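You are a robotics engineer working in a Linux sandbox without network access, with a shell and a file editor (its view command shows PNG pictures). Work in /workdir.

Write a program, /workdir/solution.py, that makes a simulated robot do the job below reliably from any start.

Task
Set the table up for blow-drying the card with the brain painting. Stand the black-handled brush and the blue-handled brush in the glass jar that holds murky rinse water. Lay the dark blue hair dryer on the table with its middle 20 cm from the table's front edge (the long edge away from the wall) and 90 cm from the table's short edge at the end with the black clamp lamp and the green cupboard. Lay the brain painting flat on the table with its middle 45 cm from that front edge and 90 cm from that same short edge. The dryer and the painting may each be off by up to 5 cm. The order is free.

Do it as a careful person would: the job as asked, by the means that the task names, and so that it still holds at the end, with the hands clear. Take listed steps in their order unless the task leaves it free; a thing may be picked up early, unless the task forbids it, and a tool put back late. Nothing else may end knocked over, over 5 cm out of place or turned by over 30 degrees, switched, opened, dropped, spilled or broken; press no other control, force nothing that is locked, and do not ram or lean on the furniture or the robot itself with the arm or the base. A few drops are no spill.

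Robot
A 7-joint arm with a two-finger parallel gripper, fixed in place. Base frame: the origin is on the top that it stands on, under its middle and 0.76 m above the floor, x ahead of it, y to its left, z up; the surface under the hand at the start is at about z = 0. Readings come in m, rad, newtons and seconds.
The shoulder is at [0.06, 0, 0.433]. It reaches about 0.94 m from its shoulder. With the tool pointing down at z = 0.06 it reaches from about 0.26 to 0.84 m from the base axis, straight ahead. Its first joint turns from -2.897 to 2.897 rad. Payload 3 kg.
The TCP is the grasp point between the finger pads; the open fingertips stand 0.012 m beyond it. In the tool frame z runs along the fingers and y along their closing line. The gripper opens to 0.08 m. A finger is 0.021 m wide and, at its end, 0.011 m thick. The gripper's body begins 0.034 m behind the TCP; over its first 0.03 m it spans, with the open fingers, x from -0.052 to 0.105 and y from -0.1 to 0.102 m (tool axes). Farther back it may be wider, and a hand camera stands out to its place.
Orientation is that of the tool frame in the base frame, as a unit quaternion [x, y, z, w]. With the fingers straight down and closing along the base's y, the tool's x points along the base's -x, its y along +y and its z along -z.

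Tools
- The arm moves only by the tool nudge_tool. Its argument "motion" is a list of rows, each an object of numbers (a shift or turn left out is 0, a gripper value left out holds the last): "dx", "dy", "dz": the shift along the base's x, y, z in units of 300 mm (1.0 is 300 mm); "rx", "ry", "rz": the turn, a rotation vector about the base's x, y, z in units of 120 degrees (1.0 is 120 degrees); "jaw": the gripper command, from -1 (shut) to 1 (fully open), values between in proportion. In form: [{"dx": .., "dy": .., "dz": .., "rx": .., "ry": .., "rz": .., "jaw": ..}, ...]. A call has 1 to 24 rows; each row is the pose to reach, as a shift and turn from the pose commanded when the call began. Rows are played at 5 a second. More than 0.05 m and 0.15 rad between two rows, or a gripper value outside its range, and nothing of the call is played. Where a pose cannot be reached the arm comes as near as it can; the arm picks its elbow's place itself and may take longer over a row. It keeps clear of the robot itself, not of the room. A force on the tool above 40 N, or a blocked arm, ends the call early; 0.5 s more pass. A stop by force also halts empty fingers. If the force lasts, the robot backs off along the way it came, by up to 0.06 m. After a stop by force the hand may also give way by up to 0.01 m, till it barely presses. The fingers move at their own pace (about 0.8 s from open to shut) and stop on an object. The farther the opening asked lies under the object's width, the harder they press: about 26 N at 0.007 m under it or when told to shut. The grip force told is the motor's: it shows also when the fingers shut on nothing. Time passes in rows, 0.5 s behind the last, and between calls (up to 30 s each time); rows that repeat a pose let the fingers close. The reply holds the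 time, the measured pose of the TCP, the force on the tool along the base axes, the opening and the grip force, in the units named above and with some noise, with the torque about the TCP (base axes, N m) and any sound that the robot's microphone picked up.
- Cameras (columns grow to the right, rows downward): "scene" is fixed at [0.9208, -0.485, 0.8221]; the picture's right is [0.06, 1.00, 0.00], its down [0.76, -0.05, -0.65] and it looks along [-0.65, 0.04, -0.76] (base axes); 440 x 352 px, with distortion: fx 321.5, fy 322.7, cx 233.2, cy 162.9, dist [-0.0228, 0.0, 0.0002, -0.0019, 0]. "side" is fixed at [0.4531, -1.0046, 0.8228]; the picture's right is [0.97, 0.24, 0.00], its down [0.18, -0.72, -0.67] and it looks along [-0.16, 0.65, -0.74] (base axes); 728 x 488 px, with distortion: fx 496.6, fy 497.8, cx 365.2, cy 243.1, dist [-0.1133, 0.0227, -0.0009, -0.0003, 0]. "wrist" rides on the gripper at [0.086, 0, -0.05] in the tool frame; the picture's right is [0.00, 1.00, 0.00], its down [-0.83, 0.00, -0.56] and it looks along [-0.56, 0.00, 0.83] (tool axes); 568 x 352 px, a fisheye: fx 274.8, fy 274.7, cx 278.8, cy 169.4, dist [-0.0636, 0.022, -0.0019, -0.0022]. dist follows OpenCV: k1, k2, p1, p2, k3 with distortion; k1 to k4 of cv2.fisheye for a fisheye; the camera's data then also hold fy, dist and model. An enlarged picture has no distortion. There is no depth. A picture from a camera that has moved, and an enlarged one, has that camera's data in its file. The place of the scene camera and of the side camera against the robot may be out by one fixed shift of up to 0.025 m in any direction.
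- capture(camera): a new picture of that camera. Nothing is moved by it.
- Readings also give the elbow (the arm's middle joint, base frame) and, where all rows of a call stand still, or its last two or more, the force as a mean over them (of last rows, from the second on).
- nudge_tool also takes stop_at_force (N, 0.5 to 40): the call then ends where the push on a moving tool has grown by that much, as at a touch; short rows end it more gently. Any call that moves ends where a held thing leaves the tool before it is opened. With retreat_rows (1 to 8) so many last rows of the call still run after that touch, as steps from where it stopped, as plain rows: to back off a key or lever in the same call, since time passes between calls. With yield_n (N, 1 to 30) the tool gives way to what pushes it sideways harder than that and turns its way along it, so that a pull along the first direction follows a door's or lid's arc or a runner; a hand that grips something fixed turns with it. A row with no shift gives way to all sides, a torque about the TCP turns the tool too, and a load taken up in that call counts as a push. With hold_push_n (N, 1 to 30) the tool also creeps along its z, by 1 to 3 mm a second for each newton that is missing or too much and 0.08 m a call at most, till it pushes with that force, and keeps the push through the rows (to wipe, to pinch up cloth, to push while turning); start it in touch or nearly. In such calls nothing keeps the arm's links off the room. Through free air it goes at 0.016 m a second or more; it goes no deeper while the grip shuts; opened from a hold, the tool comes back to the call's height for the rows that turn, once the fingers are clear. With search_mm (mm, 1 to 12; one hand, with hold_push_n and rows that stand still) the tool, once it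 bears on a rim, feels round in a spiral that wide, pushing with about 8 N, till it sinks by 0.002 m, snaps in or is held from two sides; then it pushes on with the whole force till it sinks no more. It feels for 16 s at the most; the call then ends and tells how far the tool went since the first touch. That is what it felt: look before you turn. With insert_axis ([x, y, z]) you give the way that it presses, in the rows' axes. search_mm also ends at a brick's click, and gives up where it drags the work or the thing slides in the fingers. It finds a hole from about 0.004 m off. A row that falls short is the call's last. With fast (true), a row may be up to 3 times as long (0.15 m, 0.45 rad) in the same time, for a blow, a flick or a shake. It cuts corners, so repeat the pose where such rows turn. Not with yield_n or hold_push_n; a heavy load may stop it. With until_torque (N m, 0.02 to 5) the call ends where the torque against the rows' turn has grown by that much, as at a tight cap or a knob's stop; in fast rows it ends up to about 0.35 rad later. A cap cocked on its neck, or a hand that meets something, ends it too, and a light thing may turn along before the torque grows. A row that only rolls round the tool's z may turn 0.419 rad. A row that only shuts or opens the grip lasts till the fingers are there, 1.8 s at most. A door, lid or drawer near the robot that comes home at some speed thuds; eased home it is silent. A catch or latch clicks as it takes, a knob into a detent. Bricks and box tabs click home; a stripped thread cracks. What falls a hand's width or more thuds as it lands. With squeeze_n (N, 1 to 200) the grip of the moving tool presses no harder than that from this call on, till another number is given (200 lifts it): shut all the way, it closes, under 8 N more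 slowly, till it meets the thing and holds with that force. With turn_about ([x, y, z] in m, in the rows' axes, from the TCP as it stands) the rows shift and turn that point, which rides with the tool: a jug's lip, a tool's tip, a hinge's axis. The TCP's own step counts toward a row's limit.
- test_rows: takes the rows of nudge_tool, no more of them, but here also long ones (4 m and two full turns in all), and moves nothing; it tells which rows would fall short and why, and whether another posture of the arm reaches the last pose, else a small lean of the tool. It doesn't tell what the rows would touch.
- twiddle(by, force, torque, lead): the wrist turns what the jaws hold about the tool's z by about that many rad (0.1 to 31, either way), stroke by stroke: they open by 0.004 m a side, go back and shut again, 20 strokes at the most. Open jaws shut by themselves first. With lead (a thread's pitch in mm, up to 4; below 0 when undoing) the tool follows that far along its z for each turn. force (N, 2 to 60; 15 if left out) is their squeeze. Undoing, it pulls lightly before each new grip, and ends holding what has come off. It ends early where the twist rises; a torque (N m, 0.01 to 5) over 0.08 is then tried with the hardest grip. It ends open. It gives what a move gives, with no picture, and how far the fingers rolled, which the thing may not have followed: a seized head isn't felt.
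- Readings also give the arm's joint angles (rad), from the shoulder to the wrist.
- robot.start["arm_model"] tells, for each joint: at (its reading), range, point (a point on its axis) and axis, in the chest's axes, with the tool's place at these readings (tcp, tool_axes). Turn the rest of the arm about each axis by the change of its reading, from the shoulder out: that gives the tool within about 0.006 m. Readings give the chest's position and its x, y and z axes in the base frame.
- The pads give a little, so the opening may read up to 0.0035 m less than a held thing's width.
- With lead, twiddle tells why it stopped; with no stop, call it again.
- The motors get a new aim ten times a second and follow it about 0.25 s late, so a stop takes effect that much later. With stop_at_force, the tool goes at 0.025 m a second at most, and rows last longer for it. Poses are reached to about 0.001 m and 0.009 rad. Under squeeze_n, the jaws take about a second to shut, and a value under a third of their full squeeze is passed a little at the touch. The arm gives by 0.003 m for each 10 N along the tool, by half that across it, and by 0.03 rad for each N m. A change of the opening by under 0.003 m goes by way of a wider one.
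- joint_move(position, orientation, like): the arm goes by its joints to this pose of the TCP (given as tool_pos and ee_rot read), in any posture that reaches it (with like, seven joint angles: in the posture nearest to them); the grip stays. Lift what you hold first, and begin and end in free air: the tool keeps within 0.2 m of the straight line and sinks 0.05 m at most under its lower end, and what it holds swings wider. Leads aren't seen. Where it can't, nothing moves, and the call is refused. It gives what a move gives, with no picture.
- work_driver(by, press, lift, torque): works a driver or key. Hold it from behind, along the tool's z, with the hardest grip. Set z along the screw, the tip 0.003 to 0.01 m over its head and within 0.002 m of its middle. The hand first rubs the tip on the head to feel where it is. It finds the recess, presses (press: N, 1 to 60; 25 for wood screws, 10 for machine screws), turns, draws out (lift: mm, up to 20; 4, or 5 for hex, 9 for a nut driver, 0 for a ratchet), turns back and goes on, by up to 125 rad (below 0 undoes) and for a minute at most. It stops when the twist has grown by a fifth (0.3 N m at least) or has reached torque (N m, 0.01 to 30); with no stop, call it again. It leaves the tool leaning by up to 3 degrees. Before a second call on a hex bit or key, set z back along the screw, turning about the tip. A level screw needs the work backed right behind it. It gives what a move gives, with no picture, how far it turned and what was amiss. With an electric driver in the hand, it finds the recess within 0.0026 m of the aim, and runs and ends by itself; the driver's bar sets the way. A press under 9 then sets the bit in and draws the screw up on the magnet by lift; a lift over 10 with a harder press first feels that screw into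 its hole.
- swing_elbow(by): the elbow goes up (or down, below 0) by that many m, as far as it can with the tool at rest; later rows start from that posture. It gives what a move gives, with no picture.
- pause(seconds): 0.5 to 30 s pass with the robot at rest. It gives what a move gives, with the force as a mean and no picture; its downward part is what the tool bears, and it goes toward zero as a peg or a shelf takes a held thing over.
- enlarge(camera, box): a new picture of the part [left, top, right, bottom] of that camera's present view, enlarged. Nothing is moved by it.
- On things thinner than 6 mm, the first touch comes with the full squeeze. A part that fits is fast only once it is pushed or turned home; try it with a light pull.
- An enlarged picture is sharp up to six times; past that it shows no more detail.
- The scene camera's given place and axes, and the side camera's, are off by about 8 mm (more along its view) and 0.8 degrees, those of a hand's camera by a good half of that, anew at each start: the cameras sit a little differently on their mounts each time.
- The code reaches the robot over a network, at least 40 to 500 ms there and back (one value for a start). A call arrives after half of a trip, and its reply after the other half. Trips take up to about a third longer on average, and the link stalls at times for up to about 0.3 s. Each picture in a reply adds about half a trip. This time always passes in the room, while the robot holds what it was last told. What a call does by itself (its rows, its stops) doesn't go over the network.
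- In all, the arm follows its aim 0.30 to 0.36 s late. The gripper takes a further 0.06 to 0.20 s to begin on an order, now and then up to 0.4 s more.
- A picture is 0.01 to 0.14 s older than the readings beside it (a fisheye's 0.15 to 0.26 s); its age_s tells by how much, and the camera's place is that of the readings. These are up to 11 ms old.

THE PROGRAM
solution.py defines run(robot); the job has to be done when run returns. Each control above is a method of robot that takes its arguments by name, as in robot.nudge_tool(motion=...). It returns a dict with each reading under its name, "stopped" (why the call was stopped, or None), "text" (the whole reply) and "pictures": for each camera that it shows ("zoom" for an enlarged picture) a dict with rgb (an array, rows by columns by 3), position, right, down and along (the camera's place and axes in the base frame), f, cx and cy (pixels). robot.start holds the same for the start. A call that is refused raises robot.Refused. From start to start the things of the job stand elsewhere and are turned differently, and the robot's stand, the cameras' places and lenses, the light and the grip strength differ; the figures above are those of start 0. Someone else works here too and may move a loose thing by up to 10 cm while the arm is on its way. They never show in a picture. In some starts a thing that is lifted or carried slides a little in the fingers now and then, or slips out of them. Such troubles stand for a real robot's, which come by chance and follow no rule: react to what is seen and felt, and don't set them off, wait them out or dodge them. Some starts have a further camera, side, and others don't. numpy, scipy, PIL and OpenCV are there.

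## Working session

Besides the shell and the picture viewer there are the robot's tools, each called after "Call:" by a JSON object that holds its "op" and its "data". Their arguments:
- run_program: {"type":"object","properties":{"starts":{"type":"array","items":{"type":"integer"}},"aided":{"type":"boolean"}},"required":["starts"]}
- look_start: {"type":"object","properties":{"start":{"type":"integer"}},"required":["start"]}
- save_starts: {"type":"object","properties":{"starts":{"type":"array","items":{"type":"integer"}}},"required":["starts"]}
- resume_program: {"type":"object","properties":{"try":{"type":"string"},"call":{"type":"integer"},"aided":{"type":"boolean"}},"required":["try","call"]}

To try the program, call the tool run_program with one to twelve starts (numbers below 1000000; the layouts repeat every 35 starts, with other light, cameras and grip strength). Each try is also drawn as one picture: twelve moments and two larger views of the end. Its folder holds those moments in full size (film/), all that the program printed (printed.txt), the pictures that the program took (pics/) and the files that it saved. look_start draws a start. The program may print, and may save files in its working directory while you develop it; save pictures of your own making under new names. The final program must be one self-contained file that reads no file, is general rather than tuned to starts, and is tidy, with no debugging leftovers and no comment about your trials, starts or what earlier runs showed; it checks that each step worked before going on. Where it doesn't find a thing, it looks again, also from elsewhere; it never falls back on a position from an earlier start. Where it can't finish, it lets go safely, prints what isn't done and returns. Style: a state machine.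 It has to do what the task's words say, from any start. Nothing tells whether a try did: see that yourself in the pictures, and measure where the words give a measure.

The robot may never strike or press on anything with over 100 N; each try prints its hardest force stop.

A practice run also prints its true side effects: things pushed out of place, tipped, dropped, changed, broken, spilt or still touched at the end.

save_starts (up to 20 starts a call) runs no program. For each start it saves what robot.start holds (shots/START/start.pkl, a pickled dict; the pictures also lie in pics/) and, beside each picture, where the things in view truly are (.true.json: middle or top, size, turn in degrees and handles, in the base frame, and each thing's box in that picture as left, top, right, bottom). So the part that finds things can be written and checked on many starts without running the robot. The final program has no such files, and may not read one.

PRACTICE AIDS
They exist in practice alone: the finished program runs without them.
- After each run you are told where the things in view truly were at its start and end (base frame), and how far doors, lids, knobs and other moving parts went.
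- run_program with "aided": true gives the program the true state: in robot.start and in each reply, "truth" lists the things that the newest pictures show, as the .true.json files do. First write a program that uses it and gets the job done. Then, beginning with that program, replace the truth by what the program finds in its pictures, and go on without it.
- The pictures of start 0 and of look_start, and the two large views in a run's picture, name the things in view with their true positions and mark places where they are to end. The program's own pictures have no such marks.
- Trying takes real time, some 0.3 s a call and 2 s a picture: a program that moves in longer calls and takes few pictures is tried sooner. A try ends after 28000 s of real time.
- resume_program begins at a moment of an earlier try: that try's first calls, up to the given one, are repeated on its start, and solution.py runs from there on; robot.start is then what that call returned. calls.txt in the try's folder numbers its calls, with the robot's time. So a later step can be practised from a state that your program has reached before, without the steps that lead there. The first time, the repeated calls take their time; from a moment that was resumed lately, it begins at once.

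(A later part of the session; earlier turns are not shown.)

View /tmp/scene0.png

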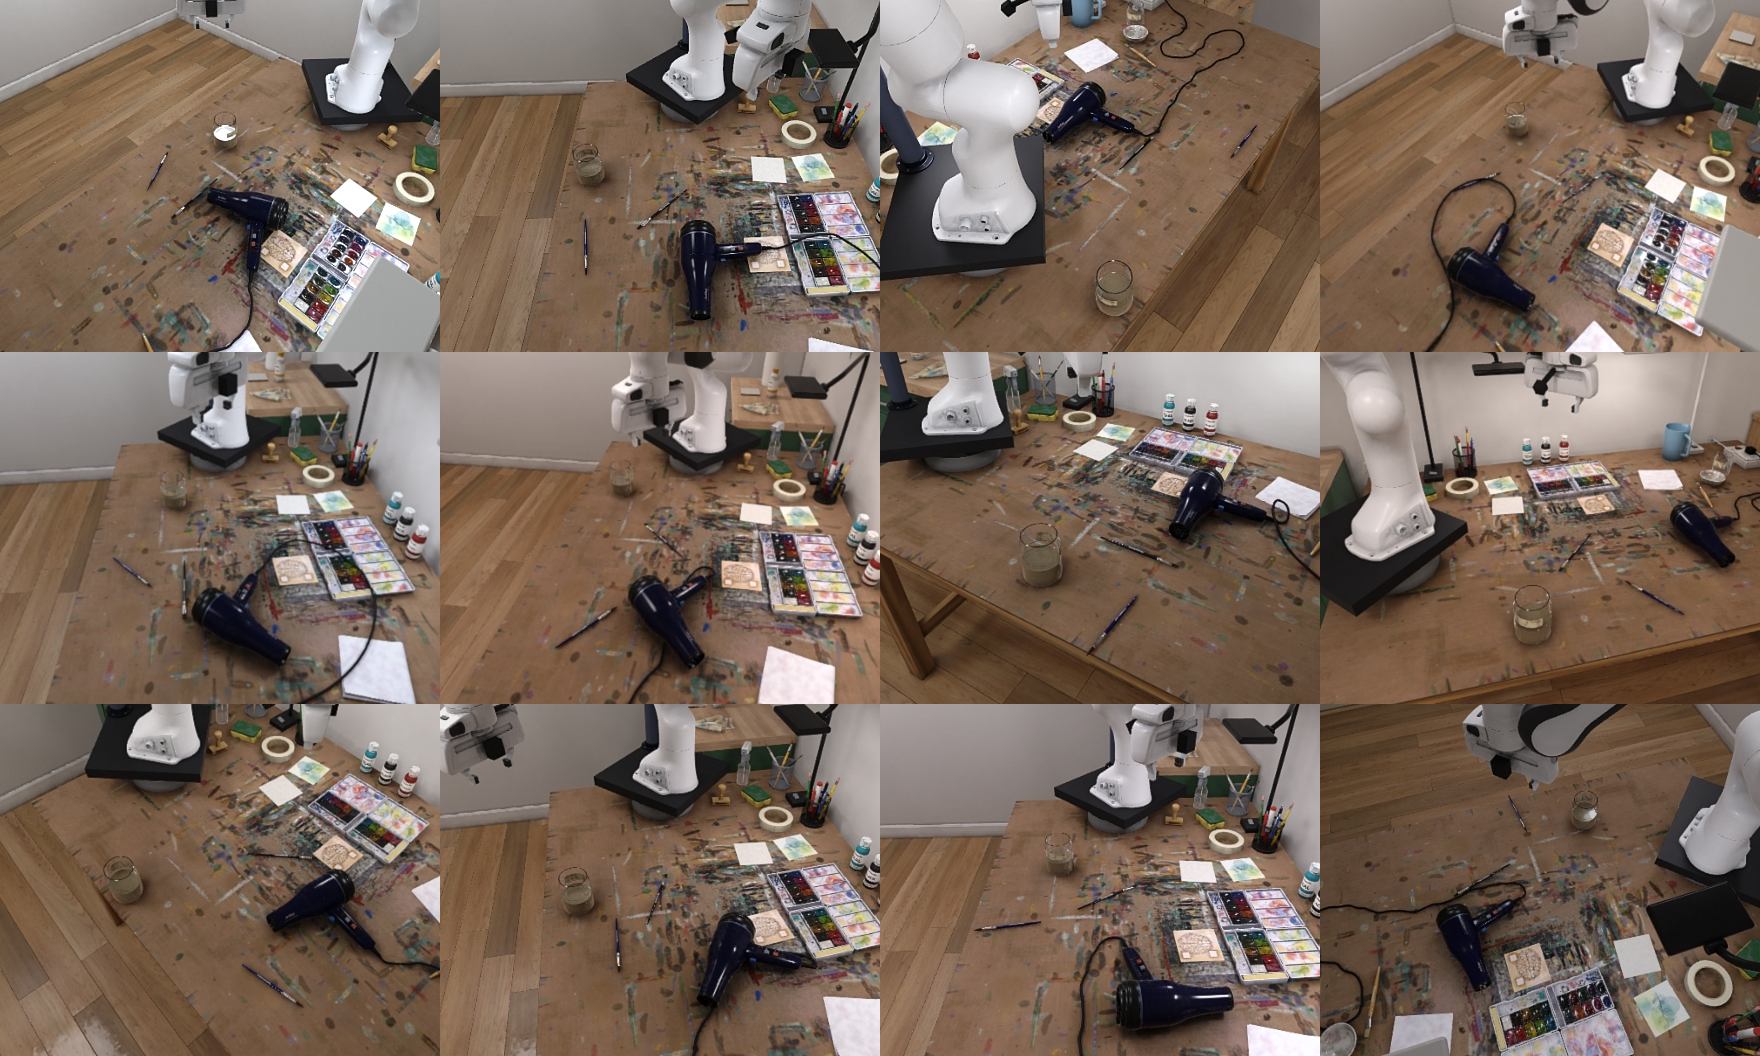

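View /tmp/scene1.png

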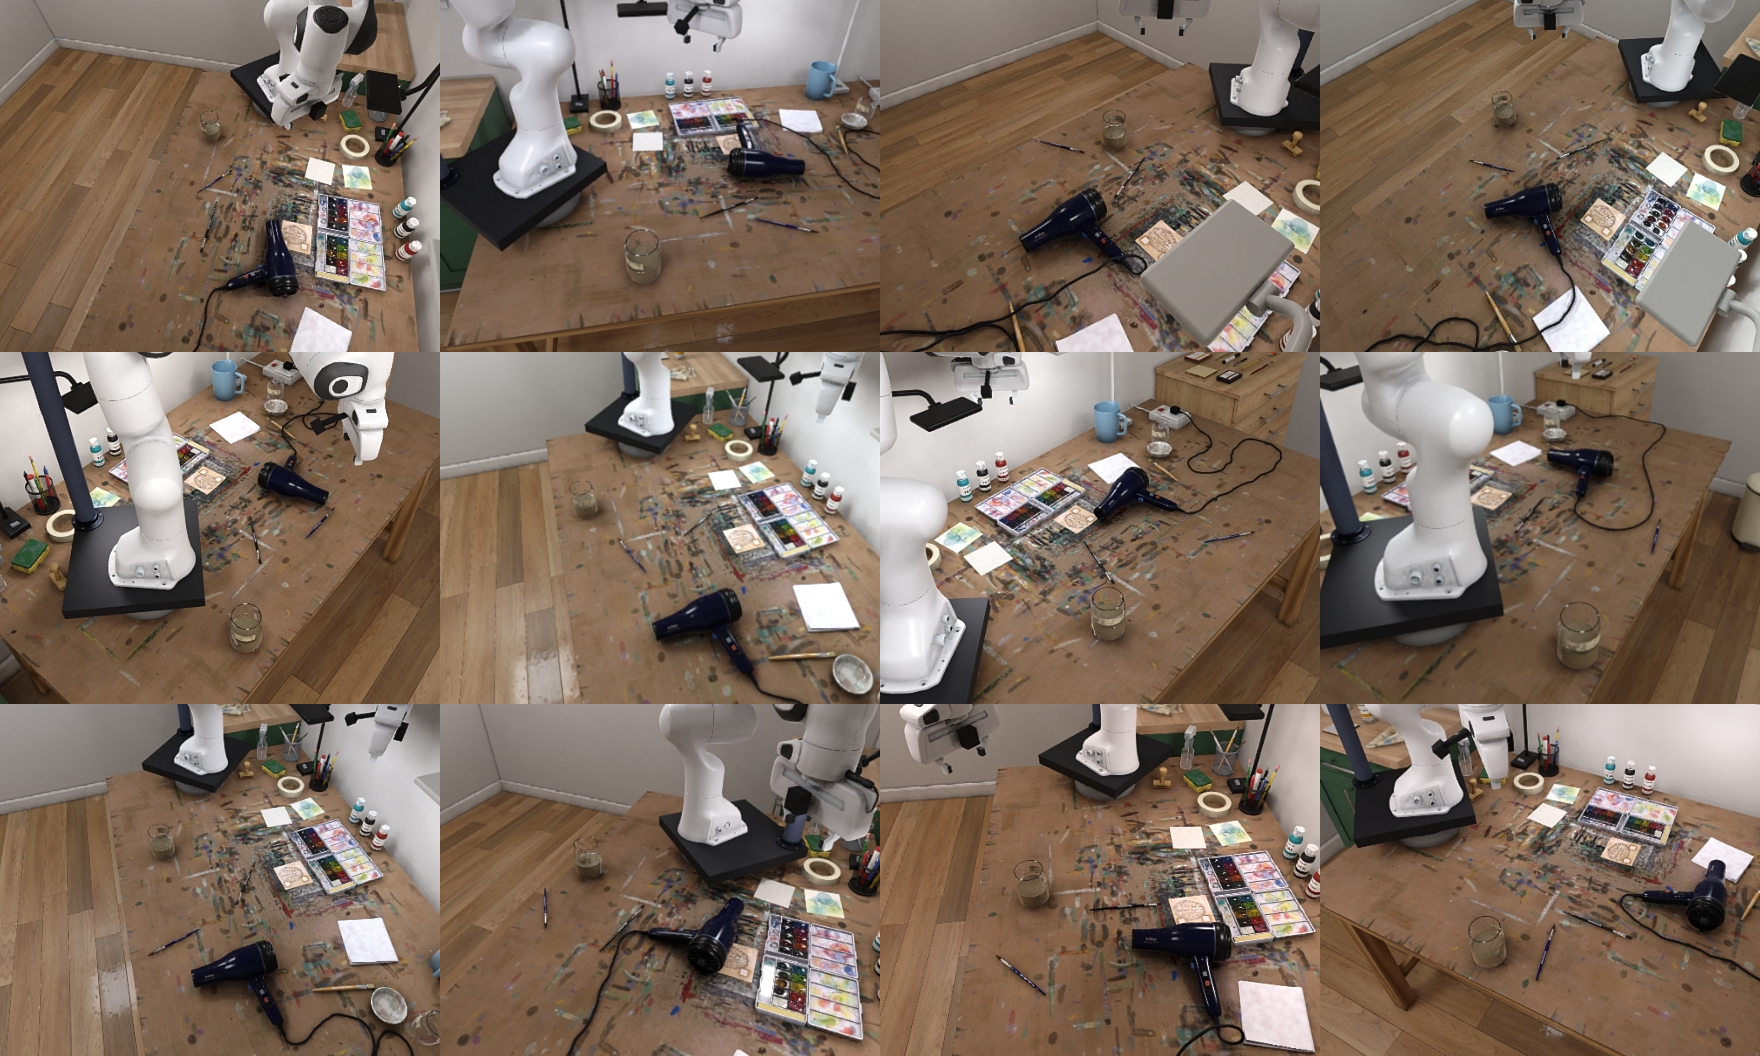

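View /tmp/scene2.png

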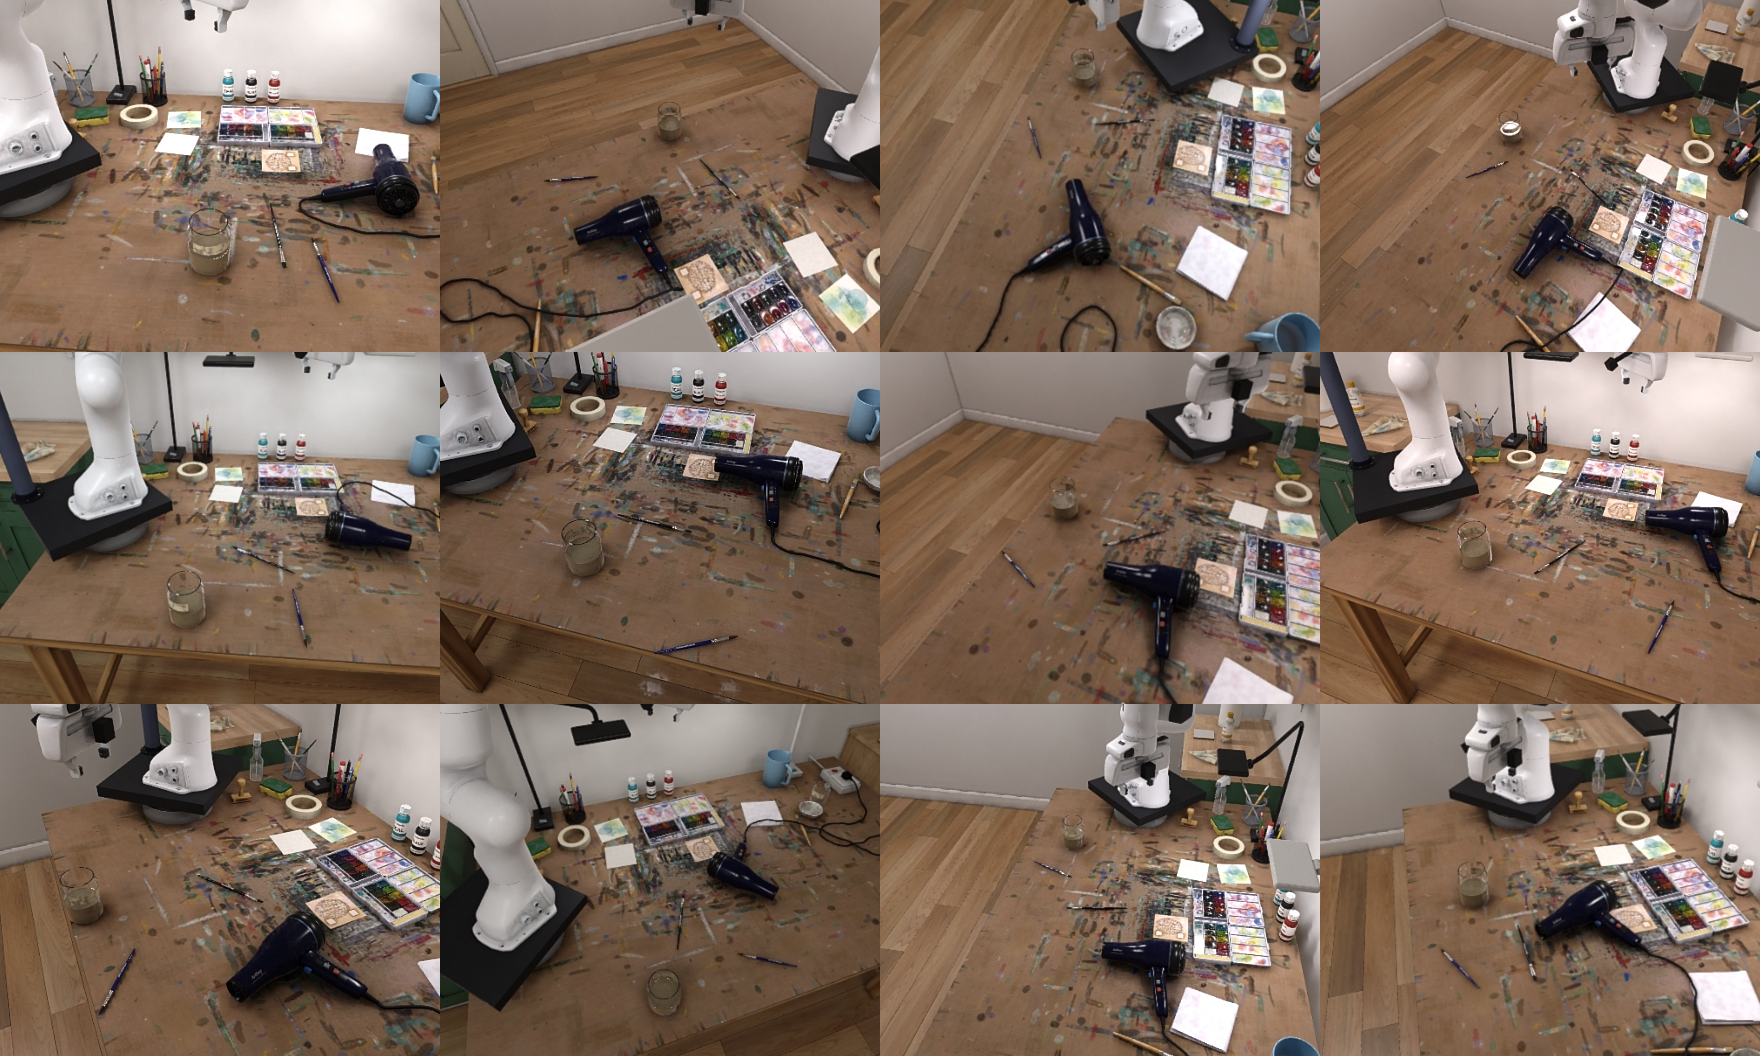

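```bash
cd /workdir; python3 - <<'E'
from PIL import Image
M=Image.new('RGB',(728*2,488*3))
for i,s in enumerate([33,31,36,38,2,9]):
    M.paste(Image.open(f'/workdir/shots/{s}/pics/000_side.png'),(728*(i%2),488*(i//2)))
M.save(f'/tmp/a.png')
M=Image.new('RGB',(568*3,352*3))
for i,s in enumerate([33,31,36,38,2,9,13,21,3]):
    M.paste(Image.open(f'/workdir/shots/{s}/pics/000_wrist.png'),(568*(i%3),352*(i//3)))
M.save(f'/tmp/b.png')
E
```

```text
(no output)
```

View /tmp/a.png

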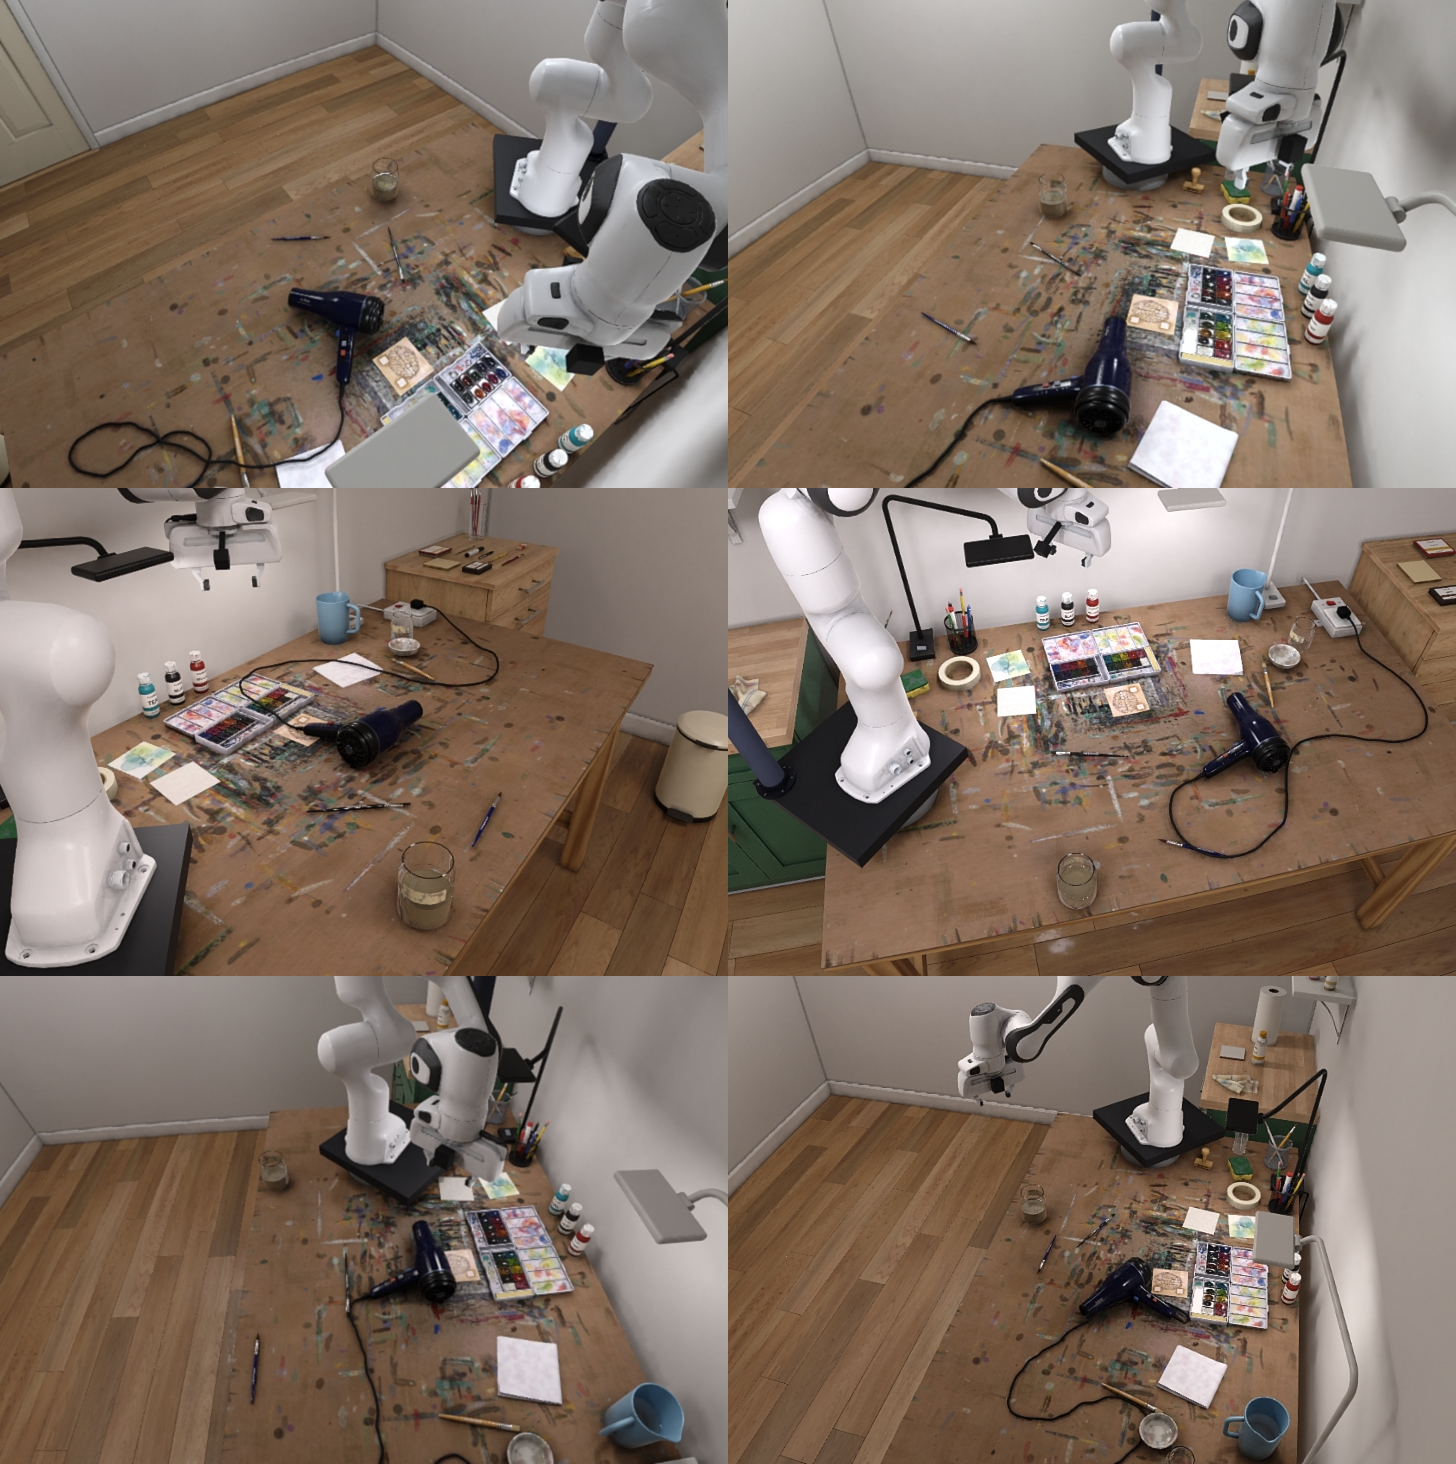

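View /tmp/b.png

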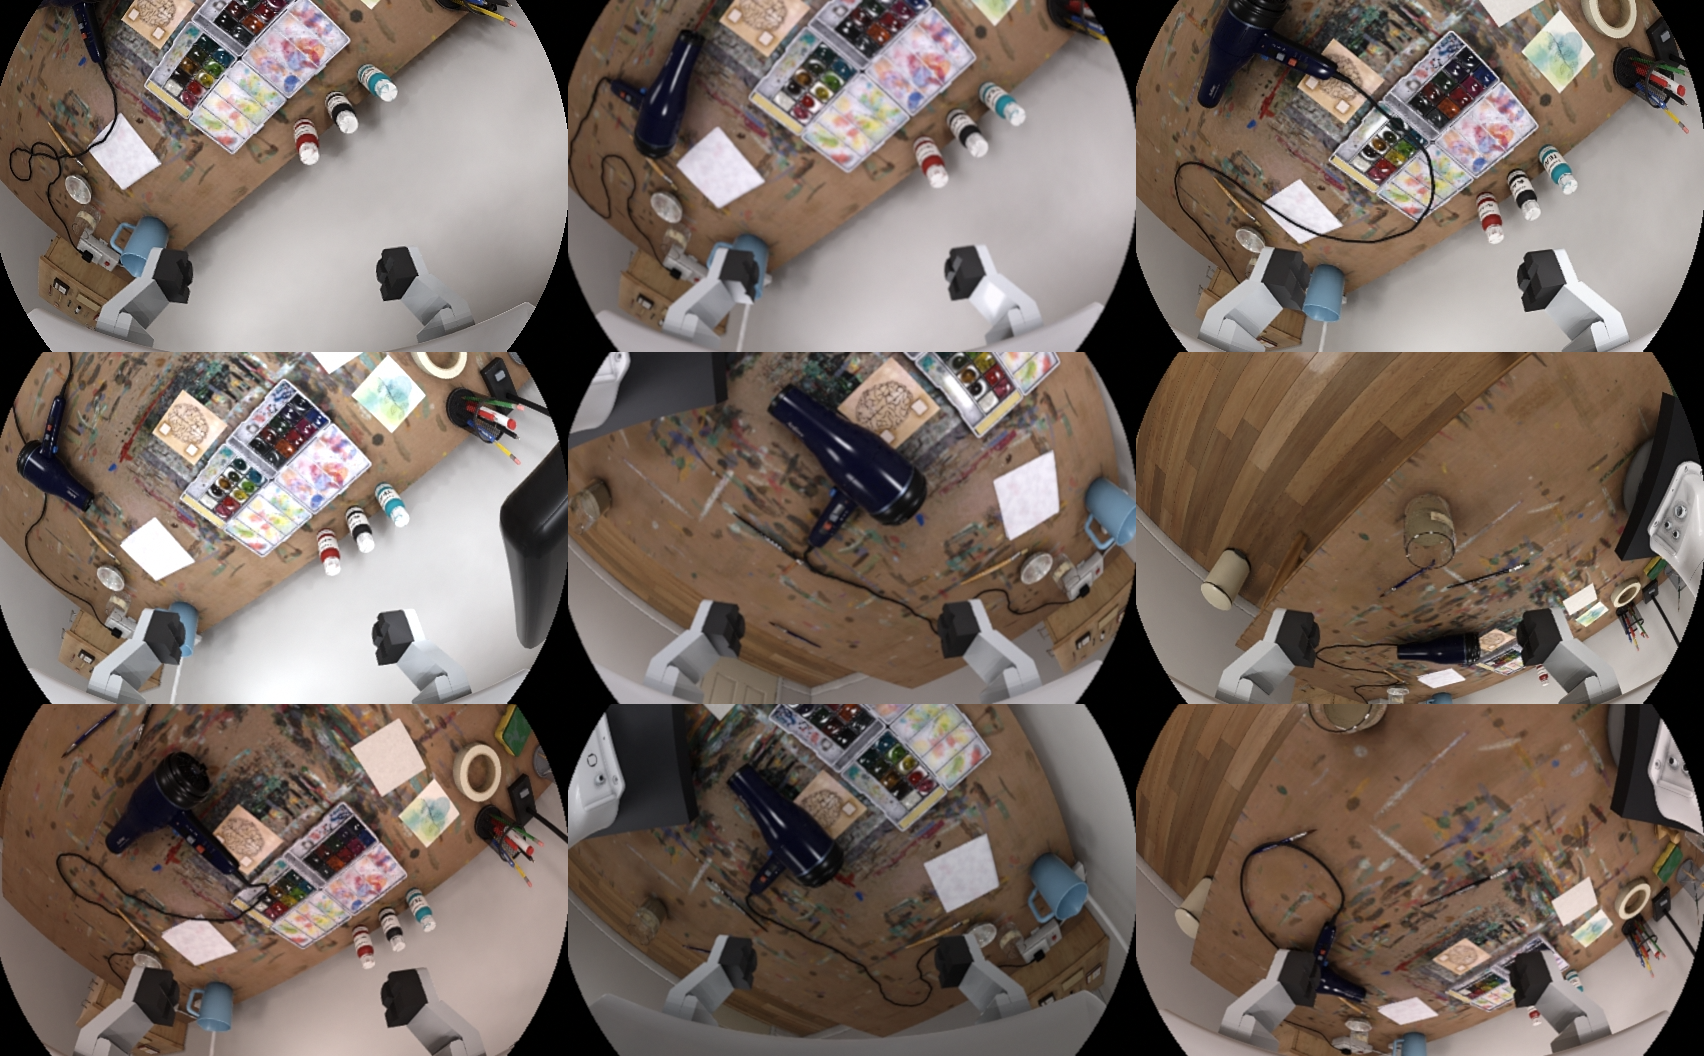

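```bash
mkdir -p /workdir/dev; cd /workdir; cat > dev/base.py <<'E'
import numpy as np, pickle, os, time
from scipy.spatial.transform import Rotation as Rot
Z=np.array([0,0,1.])
DOWN=np.diag([-1.,1,-1])
def tool_rot(yaw,pitch=0.0,roll=0.0):
    return Rot.from_euler('z',yaw).as_matrix()@DOWN@Rot.from_euler('y',pitch).as_matrix()@Rot.from_euler('x',roll).as_matrix()
class Arm:
    def __init__(s,robot):
        s.r=robot; s.take(robot.start); s.jaw=1.0
    def take(s,rep):
        s.rep=rep
        if 'tool_pos' in rep:
            s.p=np.array(rep['tool_pos']); s.R=Rot.from_quat(rep['ee_rot']).as_matrix(); s.q=np.array(rep['joint angles'])
        return rep
    def move(s,p=None,R=None,step=0.04,turn=0.12,jaw=None,**kw):
        p=s.p if p is None else np.array(p,float); R=s.R if R is None else R
        while True:
            d=p-s.p; w=Rot.from_matrix(R@s.R.T).as_rotvec()
            n=max(1,int(np.ceil(max(np.linalg.norm(d)/step,np.linalg.norm(w)/turn))))
            rows=[]
            for i in range(1,min(n,24)+1):
                a=d*i/n/0.3; b=w*i/n/np.radians(120)
                row=dict(dx=a[0],dy=a[1],dz=a[2],rx=b[0],ry=b[1],rz=b[2])
                row={k:float(v) for k,v in row.items()}
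                if jaw is not None: row['jaw']=jaw
                rows.append(row)
            p0=s.p.copy();R0=s.R.copy()
            rep=s.take(s.r.nudge_tool(motion=rows,**kw))
            if rep['stopped'] or n<=24: return rep
            if np.linalg.norm(s.p-p0)<0.002 and np.abs(s.R-R0).max()<0.02: return rep
    def grip(s,jaw,**kw):
        return s.take(s.r.nudge_tool(motion=[dict(jaw=jaw)]*2,**kw))
def cam_pose(at,yaw,pitch=np.radians(34)):
    R=tool_rot(yaw,pitch)
    return np.array(at)-R@np.array([0.086,0,-0.05]),R
def truth(rep):
    t=rep.get('truth')
    return t
E
cat > solution.py <<'E'
import sys; sys.path.insert(0,'/workdir/dev')
from base import *
def run(robot):
    print(os.getcwd(), robot.start.keys())
    print(robot.start['truth'])
    a=Arm(robot)
    r=a.move([0.3,-0.45,0.3],tool_rot(-0.9))
    print(r.keys(), r['text'], list(r['pictures']))
    out=[]
    for name,at in [('dryer',[0.49,-0.44,0.36]),('brush',[0.3,-0.6,0.3]),('jar',[0.14,-0.45,0.35])]:
        p,R=cam_pose(at,np.arctan2(at[1],at[0]))
        r=a.move(p,R); print(name,p,r['text'])
        c=robot.capture(camera='wrist'); print(c.keys(),c['text'])
        z=robot.enlarge(camera='wrist',box=[140,60,420,290]); print(z['text'],{k:(v if k!='rgb' else v.shape) for k,v in z['pictures']['zoom'].items()})
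        z=robot.enlarge(camera='wrist',box=[230,120,330,220]); print({k:(v if k!='rgb' else v.shape) for k,v in z['pictures']['zoom'].items()})
    z=robot.enlarge(camera='side',box=[370,230,540,350]); print({k:(v if k!='rgb' else v.shape) for k,v in z['pictures']['zoom'].items()})
    z=robot.enlarge(camera='scene',box=[0,0,440,352]); print({k:(v if k!='rgb' else v.shape) for k,v in z['pictures']['zoom'].items()})
    print(robot.test_rows(motion=[dict(dx=2.0),dict(dx=4.0)]))
E
```

```text
(no output)
```

Call:
{"op": "run_program", "data": {"starts": [0], "aided": true}}

```text
start 0: the program ran to its end; ended at 14 s after 16 calls; force stops 0; side effects: none; picture: runs/003_start0/film.png
truly, at the start (base frame, m): flat brush middle [0.368, -0.552, 0.004], turned -45.0 degrees; rinse water jar middle [0.14, -0.453, 0.053], turned -116.0 degrees; round brush middle [0.255, -0.674, 0.004], turned 161.0 degrees; hair dryer middle [0.492, -0.438, 0.046], turned 66.0 degrees; work table front strip top [0.265, -0.654, 0.0], turned -45.0 degrees; brain painting middle [0.553, -0.32, 0.001]; paint-stained table middle top [0.438, -0.368, 0.0], turned -45.0 degrees
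truly, at the end (base frame, m): flat brush middle [0.368, -0.552, 0.004], turned -45.0 degrees; rinse water jar middle [0.14, -0.453, 0.053], turned -116.0 degrees; round brush middle [0.255, -0.674, 0.004], turned 161.0 degrees; hair dryer middle [0.492, -0.438, 0.046], turned 66.0 degrees; work table front strip top [0.265, -0.654, 0.0], turned -45.0 degrees; brain painting middle [0.553, -0.32, 0.001]; cool shot button middle [0.493, -0.404, 0.031], slid to -0.0 (shut 0.0, open 0.004); dryer filter lid middle [0.472, -0.306, 0.047], turned to -0.0 degrees (shut 0.0, open 110.0); dryer speed switch middle [0.526, -0.393, 0.045], slid to -0.0 (shut 0.0, open 0.016)
truly, parts that move: cool shot button slides from 0 (shut) to 4 (open) mm: -0 at the start, -0 to -0 on the way, -0 at the end; dryer filter lid turns from 0 (shut) to 110 (open) degrees: -0 at the start, -0 to -0 on the way, -0 at the end; dryer speed switch slides from 0 (shut) to 16 (open) mm: -0 at the start, -0 to -0 on the way, -0 at the end; dryer heat switch slides from 0 (shut) to 16 (open) mm: 16 at the start, 16 to 16 on the way, 16 at the end
e-01, 2.930e-01, 9.000e-04]), 'down': array([ 0.293 , -0.956 ,  0.0041]), 'along': array([ 0.0021, -0.0037, -1.    ]), 'f': 1517.5, 'cx': 277.0, 'cy': 280.4, 'age_s': 0.204, 'rgb': (568, 568, 3)}
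{'position': array([ 0.4531, -1.0046,  0.8228]), 'right': array([0.97  , 0.2432, 0.    ]), 'down': array([ 0.1803, -0.7193, -0.6709]), 'along': array([-0.1632,  0.6508, -0.7415]), 'f': 1974.0, 'cx': -0.2, 'cy': 52.3, 'age_s': 0.115, 'rgb': (485, 728, 3)}
{'position': array([ 0.9208, -0.485 ,  0.8221]), 'right': array([0.0628, 0.998 , 0.    ]), 'down': array([ 0.7594, -0.0478, -0.6489]), 'along': array([-0.6476,  0.0408, -0.7609]), 'f': 315.3, 'cx': 232.3, 'cy': 162.1, 'age_s': 0.137, 'rgb': (351, 440, 3)}
{'stopped': None, 'text': 'would fall short: row 1, 2 (row 1: the arm is stretched; short by 0.207 m and 0.0 rad; no clear posture reaches the last pose from here)', 'would fall short': 'row 1, 2 (row 1: the arm is stretched; short by 0.207 m and 0.0 rad; no clear posture reaches the last pose from here)', 'truth': [{'name': 'flat brush', 'centre': [0.368, -0.552, 0.004], 'size': [0.192, 0.008, 0.008], 'yaw': -45.0, 'tilt': 0, 'foot_top_z': [0.0, 0.008]}, {'name': 'rinse water jar', 'centre': [0.14, -0.453, 0.053], 'size': [0.08, 0.08, 0.105], 'yaw': -116.0, 'tilt': 0, 'foot_top_z': [0.0, 0.105]}, {'name': 'round brush', 'centre': [0.255, -0.674, 0.004], 'size': [0.168, 0.008, 0.008], 'yaw': 161.0, 'tilt': 0, 'foot_top_z': [0.0, 0.008]}, {'name': 'hair dryer', 'centre': [0.492, -0.438, 0.046], 'size': [0.217, 0.234, 0.092], 'yaw': 66.0, 'tilt': 0, 'foot_top_z': [0.0, 0.092], 'handles': [[0.546, -0.393, 0.023]]}, {'name': 'work table front strip', 'top': [0.265, -0.654, 0.0], 'size': [1.52, 0.22], 'yaw': -45.0}, {'name': 'brain painting', 'centre': [0.553, -0.32, 0.001], 'corners': [[0.624, -0.317, 0.001], [0.553, -0.248, 0.001], [0.482, -0.323, 0.001], [0.553, -0.391, 0.004]], 'top_z': 0.004}, {'name': 'cool shot button', 'centre': [0.493, -0.404, 0.031], 'moves': 'slides',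 'axis': [0.23, 0.97, 0.09], 'now': -0.0, 'shut_open': [0.0, 0.004]}, {'name': 'dryer filter lid', 'centre': [0.472, -0.306, 0.047], 'handles': [[0.467, -0.298, 0.011]], 'moves': 'turns', 'axis': [0.9, -0.39, -0.21], 'pivot': [0.477, -0.315, 0.087], 'now': -0.0, 'shut_open': [0.0, 110.0]}, {'name': 'dryer speed switch', 'centre': [0.526, -0.393, 0.045], 'handles': [[0.526, -0.393, 0.046]], 'moves': 'slides', 'axis': [-0.96, 0.21, 0.19], 'now': -0.0, 'shut_open': [0.0, 0.016]}], 'pictures': {}}
```

```bash
cd /workdir; ls -R runs/003_start0 | head -60; cut -c1-900 runs/003_start0/printed.txt; cat runs/003_start0/calls.txt | cut -c1-200
```

```text
runs/003_start0:
calls.txt
film
film.png
pics
printed.txt
solution.py

runs/003_start0/film:
00_0s.png
01_0s.png
02_5s.png
03_5s.png
04_5s.png
05_5s.png
06_12s.png
07_12s.png
08_12s.png
09_12s.png
10_14s.png
11_14s.png

runs/003_start0/pics:
000_scene.json
000_scene.png
000_side.json
000_side.png
000_wrist.json
000_wrist.png
003_wrist.json
003_wrist.png
005_zoom.json
005_zoom.png
006_zoom.json
006_zoom.png
008_wrist.json
008_wrist.png
009_zoom.json
009_zoom.png
010_zoom.json
010_zoom.png
013_wrist.json
013_wrist.png
014_zoom.json
014_zoom.png
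015_zoom.json
015_zoom.png
016_zoom.json
016_zoom.png
017_zoom.json
017_zoom.png
/workdir/runs/003_start0 dict_keys(['stopped', 'text', 'clock', 'tool_pos', 'ee_rot', 'force', 'wrist_torque', 'opening', 'grasp_force', 'joint angles', 'elbow', 'chest position', 'chest axes', 'truth', 'pictures', 'arm_model'])
[{'name': 'flat brush', 'centre': [0.368, -0.552, 0.004], 'size': [0.192, 0.008, 0.008], 'yaw': -45.0, 'tilt': 0, 'foot_top_z': [0.0, 0.008]}, {'name': 'rinse water jar', 'centre': [0.14, -0.453, 0.053], 'size': [0.08, 0.08, 0.105], 'yaw': -116.0, 'tilt': 0, 'foot_top_z': [0.0, 0.105]}, {'name': 'round brush', 'centre': [0.255, -0.674, 0.004], 'size': [0.168, 0.008, 0.008], 'yaw': 161.0, 'tilt': 0, 'foot_top_z': [0.0, 0.008]}, {'name': 'hair dryer', 'centre': [0.492, -0.438, 0.046], 'size': [0.217, 0.234, 0.092], 'yaw': 66.0, 'tilt': 0, 'foot_top_z': [0.0, 0.092], 'handles': [[0.546, -0.393, 0.023]]}, {'name': 'work table front strip', 'top': [0.265, -0.654, 0.0], 'size': [1.52, 0.22], 'yaw': -45.0}, {'name': 'brain painting', 'centre': [0.553, -0.32, 0.001], 'corners': [[0.624, -0.317, 0.001], [0.553, -0.248, 0.001], [0.482, -0.323, 0.001], [0.553, -0.391, 0.004]], 'top_z': 0.004}, {'na
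dict_keys(['stopped', 'text', 'clock', 'tool_pos', 'ee_rot', 'force', 'wrist_torque', 'opening', 'grasp_force', 'joint angles', 'elbow', "joints allow a turn about the tool's z of", 'chest position', 'chest axes', 'truth', 'pictures']) clock: 2.6
tool_pos: [0.299, -0.4501, 0.2986]
ee_rot: [0.437, 0.9, -0.001, -0.002]
force: [-0.7, 0.3, -0.2]
wrist_torque: [-0.01, 0.0, 0.06]
opening: 0.0799
grasp_force: 0.0
joint angles: [-1.358, 0.086, 0.276, 2.344, -0.042, 0.719, -0.148]
elbow: [0.1038, -0.0979, 0.7405]
joints allow a turn about the tool's z of: [2.094, -3.491]
chest position: [0.0, -0.0, 0.433]
chest axes: [[1.0, 0.0001, 0.0], [-0.0001, 1.0, 0.0], [0.0, 0.0, 1.0]] []
dryer [ 0.52224528 -0.46895494  0.27045753] clock: 4.9
tool_pos: [0.5236, -0.4679, 0.2729]
ee_rot: [0.342, 0.894, 0.104, -0.27]
force: [-0.3, -0.6, -0.5]
wrist_torque: [-0.02, -0.06, 0.0]
opening: 0.0799
grasp_force: 0.1
joint angles: [-0.944, 1.016, 0.325, 0.894, -0.258, 1.855, 0.049]
elbow: [0.2623, -0.2326, 0.5323]
joints allow a turn about the tool's z of: [2.094, -3.84]
chest position: [0.0, -0.0, 0.433]
chest axes: [[1.0, 0.0001, 0.0], [-0.0001, 1.0, 0.0], [0.0, 0.0, 1.0]]
dict_keys(['stopped', 'text', 'taken', 'truth', 'pictures']) taken
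1.65 times; it has an f, cx and cy of its own {'position': array([ 0.49  , -0.4391,  0.3618]), 'right': array([0.6673, 0.7448, 0.0013]), 'down': array([ 0.7447, -0.6673,  0.0073]), 'along': array([ 0.0064, -0.0039, -1.    ]), 'f': 454.0, 'cx': 280.8, 'cy': 270.5, 'age_s': 0.22, 'rgb': (568, 568, 3)}
{'position': array([ 0.4899, -0.4391,  0.3618]), 'right': array([0.6674, 0.7447, 0.0015]), 'down': array([ 0.7447, -0.6674,  0.0075]), 'along': array([ 0.0066, -0.004 , -1.    ]), 'f': 1517.5, 'cx': 277.0, 'cy': 280.4, 'age_s': 0.213, 'rgb': (568, 568, 3)}
brush [ 0.31938116 -0.63876232  0.21045753] clock: 8.2
tool_pos: [0.3572, -0.6073, 0.2218]
ee_rot: [0.473, 0.831, 0.147, -0.254]
force: [0.4, 0.1, -0.2]
wrist_torque: [-0.01, 0.02, 0.03]
opening: 0.0799
grasp_force: 0.1
joint angles: [-1.159, 1.325, 0.22, 0.435, -0.232, 1.986, -0.033]
elbow: [0.207, -0.29, 0.432]
out of reach, approached as far as the arm can: row 6 (row 6: the arm is stretched; short by 0.01 m and 0.017 rad)
joints allow a turn about the tool's z of: [2.094, -3.665]
chest position: [0.0, -0.0, 0.433]
chest axes: [[1.0, -0.0001, 0.0], [0.0001, 1.0, 0.0], [0.0, 0.0, 1.0]]
dict_keys(['stopped', 'text', 'taken', 'truth', 'pictures']) taken
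1.65 times; it has an f, cx and cy of its own {'position': array([ 0.3339, -0.5704,  0.3119]), 'right': array([0.8598, 0.5105, 0.0017]), 'down': array([ 5.105e-01, -8.598e-01, -3.000e-04]), 'along': array([ 0.0014,  0.0012, -1.    ]), 'f': 454.0, 'cx': 280.8, 'cy': 270.5, 'age_s': 0.206, 'rgb': (568, 568, 3)}
{'position': array([ 0.3339, -0.5704,  0.3119]), 'right': array([0.8599, 0.5104, 0.0018]), 'down': array([ 5.104e-01, -8.599e-01, -2.000e-04]), 'along': array([ 0.0015,  0.0011, -1.    ]), 'f': 1517.5, 'cx': 277.0, 'cy': 280.4, 'age_s': 0.199, 'rgb': (568, 568, 3)}
jar [ 0.15287415 -0.49138119  0.26045753] clock: 11.9
tool_pos: [0.1492, -0.4915, 0.2591]
ee_rot: [0.569, 0.769, 0.174, -0.234]
force: [0.5, 0.9, 0.2]
wrist_torque: [0.04, -0.03, -0.01]
opening: 0.0799
grasp_force: 0.1
joint angles: [-1.564, 0.438, 0.209, 1.902, -0.129, 1.403, -0.012]
elbow: [0.0786, -0.2073, 0.6834]
joints allow a turn about the tool's z of: [2.269, -4.189]
chest position: [0.0, -0.0, 0.433]
chest axes: [[1.0, -0.0001, 0.0], [0.0001, 1.0, 0.0], [0.0, 0.0, 1.0]]
dict_keys(['stopped', 'text', 'taken', 'truth', 'pictures']) taken
1.65 times; it has an f, cx and cy of its own {'position': array([ 0.1355, -0.4504,  0.3481]), 'right': array([9.560e-01, 2.931e-01, 8.000e-04]), 'down': array([ 0.2931, -0.956 ,  0.0041]), 'along': array([ 0.0021, -0.0037, -1.    ]), 'f': 454.0, 'cx': 280.8, 'cy': 270.5, 'age_s': 0.211, 'rgb': (568, 568, 3)}
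{'position': array([ 0.1355, -0.4504,  0.3481]), 'right': array([9.561e-01, 2.930e-01, 9.000e-04]), 'down': array([ 0.293 , -0.956 ,  0.0041]), 'along': array([ 0.0021, -0.0037, -1.    ]), 'f': 1517.5, 'cx': 277.0, 'cy': 280.4, 'age_s': 0.204, 'rgb': (568, 568, 3)}
{'position': array([ 0.4531, -1.0046,  0.8228]), 'right': array([0.97  , 0.2432, 0.    ]), 'down': array([ 0.1803, -0.7193, -0.6709]), 'along': array([-0.1632,  0.6508, -0.7415]), 'f': 1974.0, 'cx': -0.2, 'cy': 52.3, 'age_s': 0.115, 'rgb': (485, 728, 3)}
{'position': array([ 0.9208, -0.485 ,  0.8221]), 'right': array([0.0628, 0.998 , 0.    ]), 'down': array([ 0.7594, -0.0478, -0.6489]), 'along': array([-0.6476,  0.0408, -0.7609]), 'f': 315.3, 'cx': 232.3, 'cy': 162.1, 'age_s': 0.137, 'rgb': (351, 440, 3)}
{'stopped': None, 'text': 'would fall short: row 1, 2 (row 1: the arm is stretched; short by 0.207 m and 0.0 rad; no clear posture reaches the last pose from here)', 'would fall short': 'row 1, 2 (row 1: the arm is stretched; short by 0.207 m and 0.0 rad; no clear posture reaches the last pose from here)', 'truth': [{'name': 'flat brush', 'centre': [0.368, -0.552, 0.004], 'size': [0.192, 0.008, 0.008], 'yaw': -45.0, 'tilt': 0, 'foot_top_z': [0.0, 0.008]}, {'name': 'rinse water jar', 'centre': [0.14, -0.453, 0.053], 'size': [0.08, 0.08, 0.105], 'yaw': -116.0, 'tilt': 0, 'foot_top_z': [0.0, 0.105]}, {'name': 'round brush', 'centre': [0.255, -0.674, 0.004], 'size': [0.168, 0.008, 0.008], 'yaw': 161.0, 'tilt': 0, 'foot_top_z': [0.0, 0.008]}, {'name': 'hair dryer', 'centre': [0.492, -0.438, 0.046], 'size': [0.217, 0.234, 0.092], 'yaw': 66.0, 'tilt': 0, 'foot_top_z': [0.0, 0.092], 'handles': [
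1 2.6 s nudge_tool
2 4.9 s nudge_tool
3 5.1 s capture
4 5.4 s enlarge
5 5.8 s enlarge
6 8.2 s nudge_tool
7 8.4 s capture
8 8.7 s enlarge
9 9.1 s enlarge
10 11.9 s nudge_tool
11 12.2 s capture
12 12.5 s enlarge
13 12.9 s enlarge
14 13.2 s enlarge
15 13.6 s enlarge
16 13.9 s test_rows
```

View /workdir/runs/003_start0/film.png

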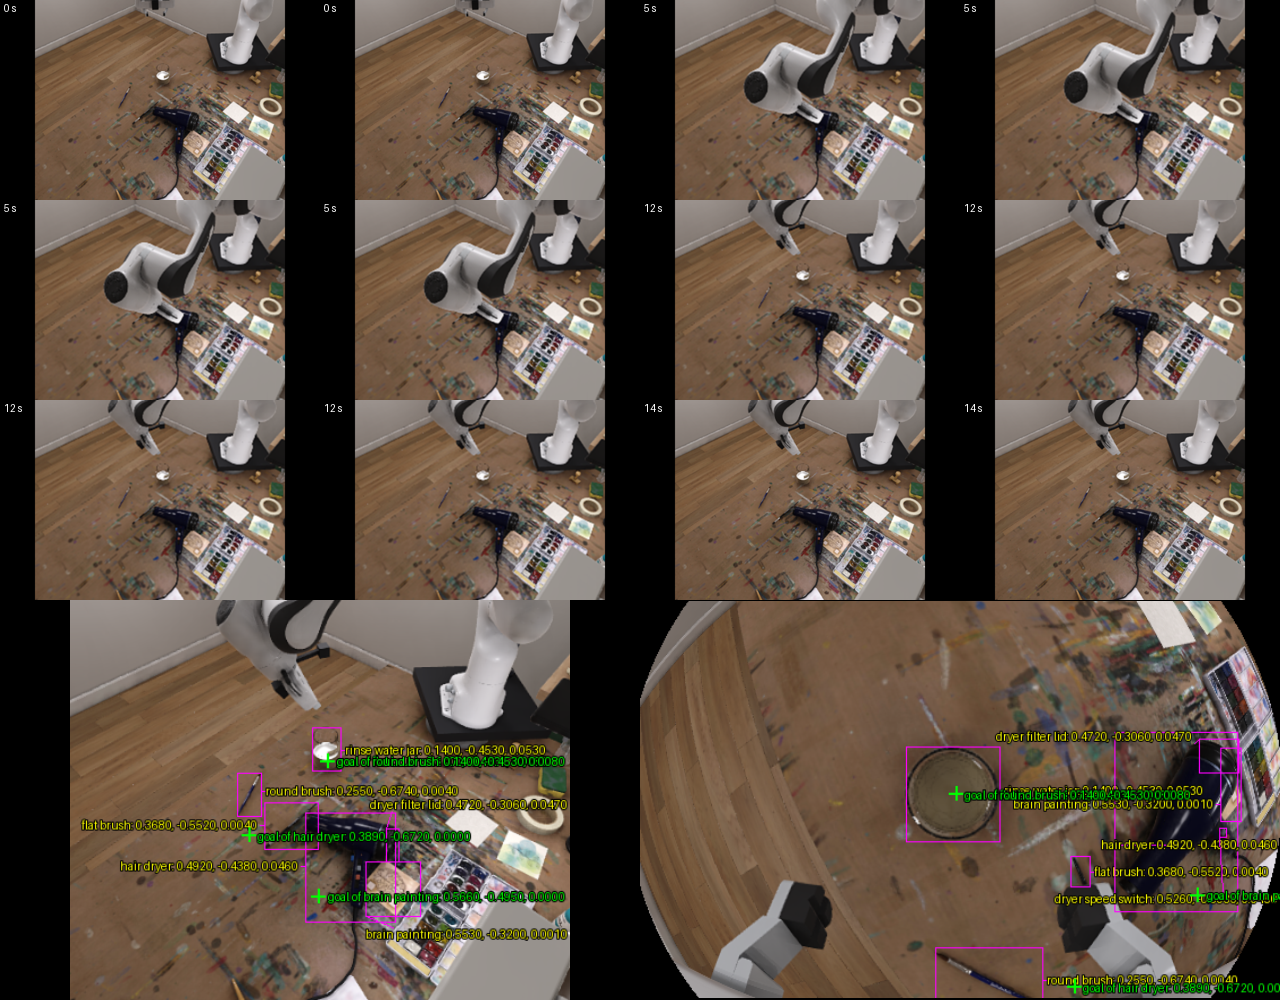

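```bash
cd /workdir; cat > dev/mont.py <<'E'
import sys
from PIL import Image
def mont(files,out,cols=3,scale=1.0):
    ims=[f if isinstance(f,Image.Image) else Image.open(f).convert('RGB') for f in files]
    ims=[i.resize((int(i.width*scale),int(i.height*scale)),Image.LANCZOS) for i in ims]
    w=max(i.width for i in ims);h=max(i.height for i in ims)
    M=Image.new('RGB',(w*cols,h*((len(ims)+cols-1)//cols)))
    for k,i in enumerate(ims): M.paste(i,(w*(k%cols),h*(k//cols)))
    M.save(out)
if __name__=='__main__':
    mont(sys.argv[4:],sys.argv[1],int(sys.argv[2]),float(sys.argv[3]))
E
cd runs/003_start0/pics; python3 /workdir/dev/mont.py /tmp/a.png 3 1 005_zoom.png 006_zoom.png 009_zoom.png 014_zoom.png 015_zoom.png 016_zoom.png
```

```text
(no output)
```

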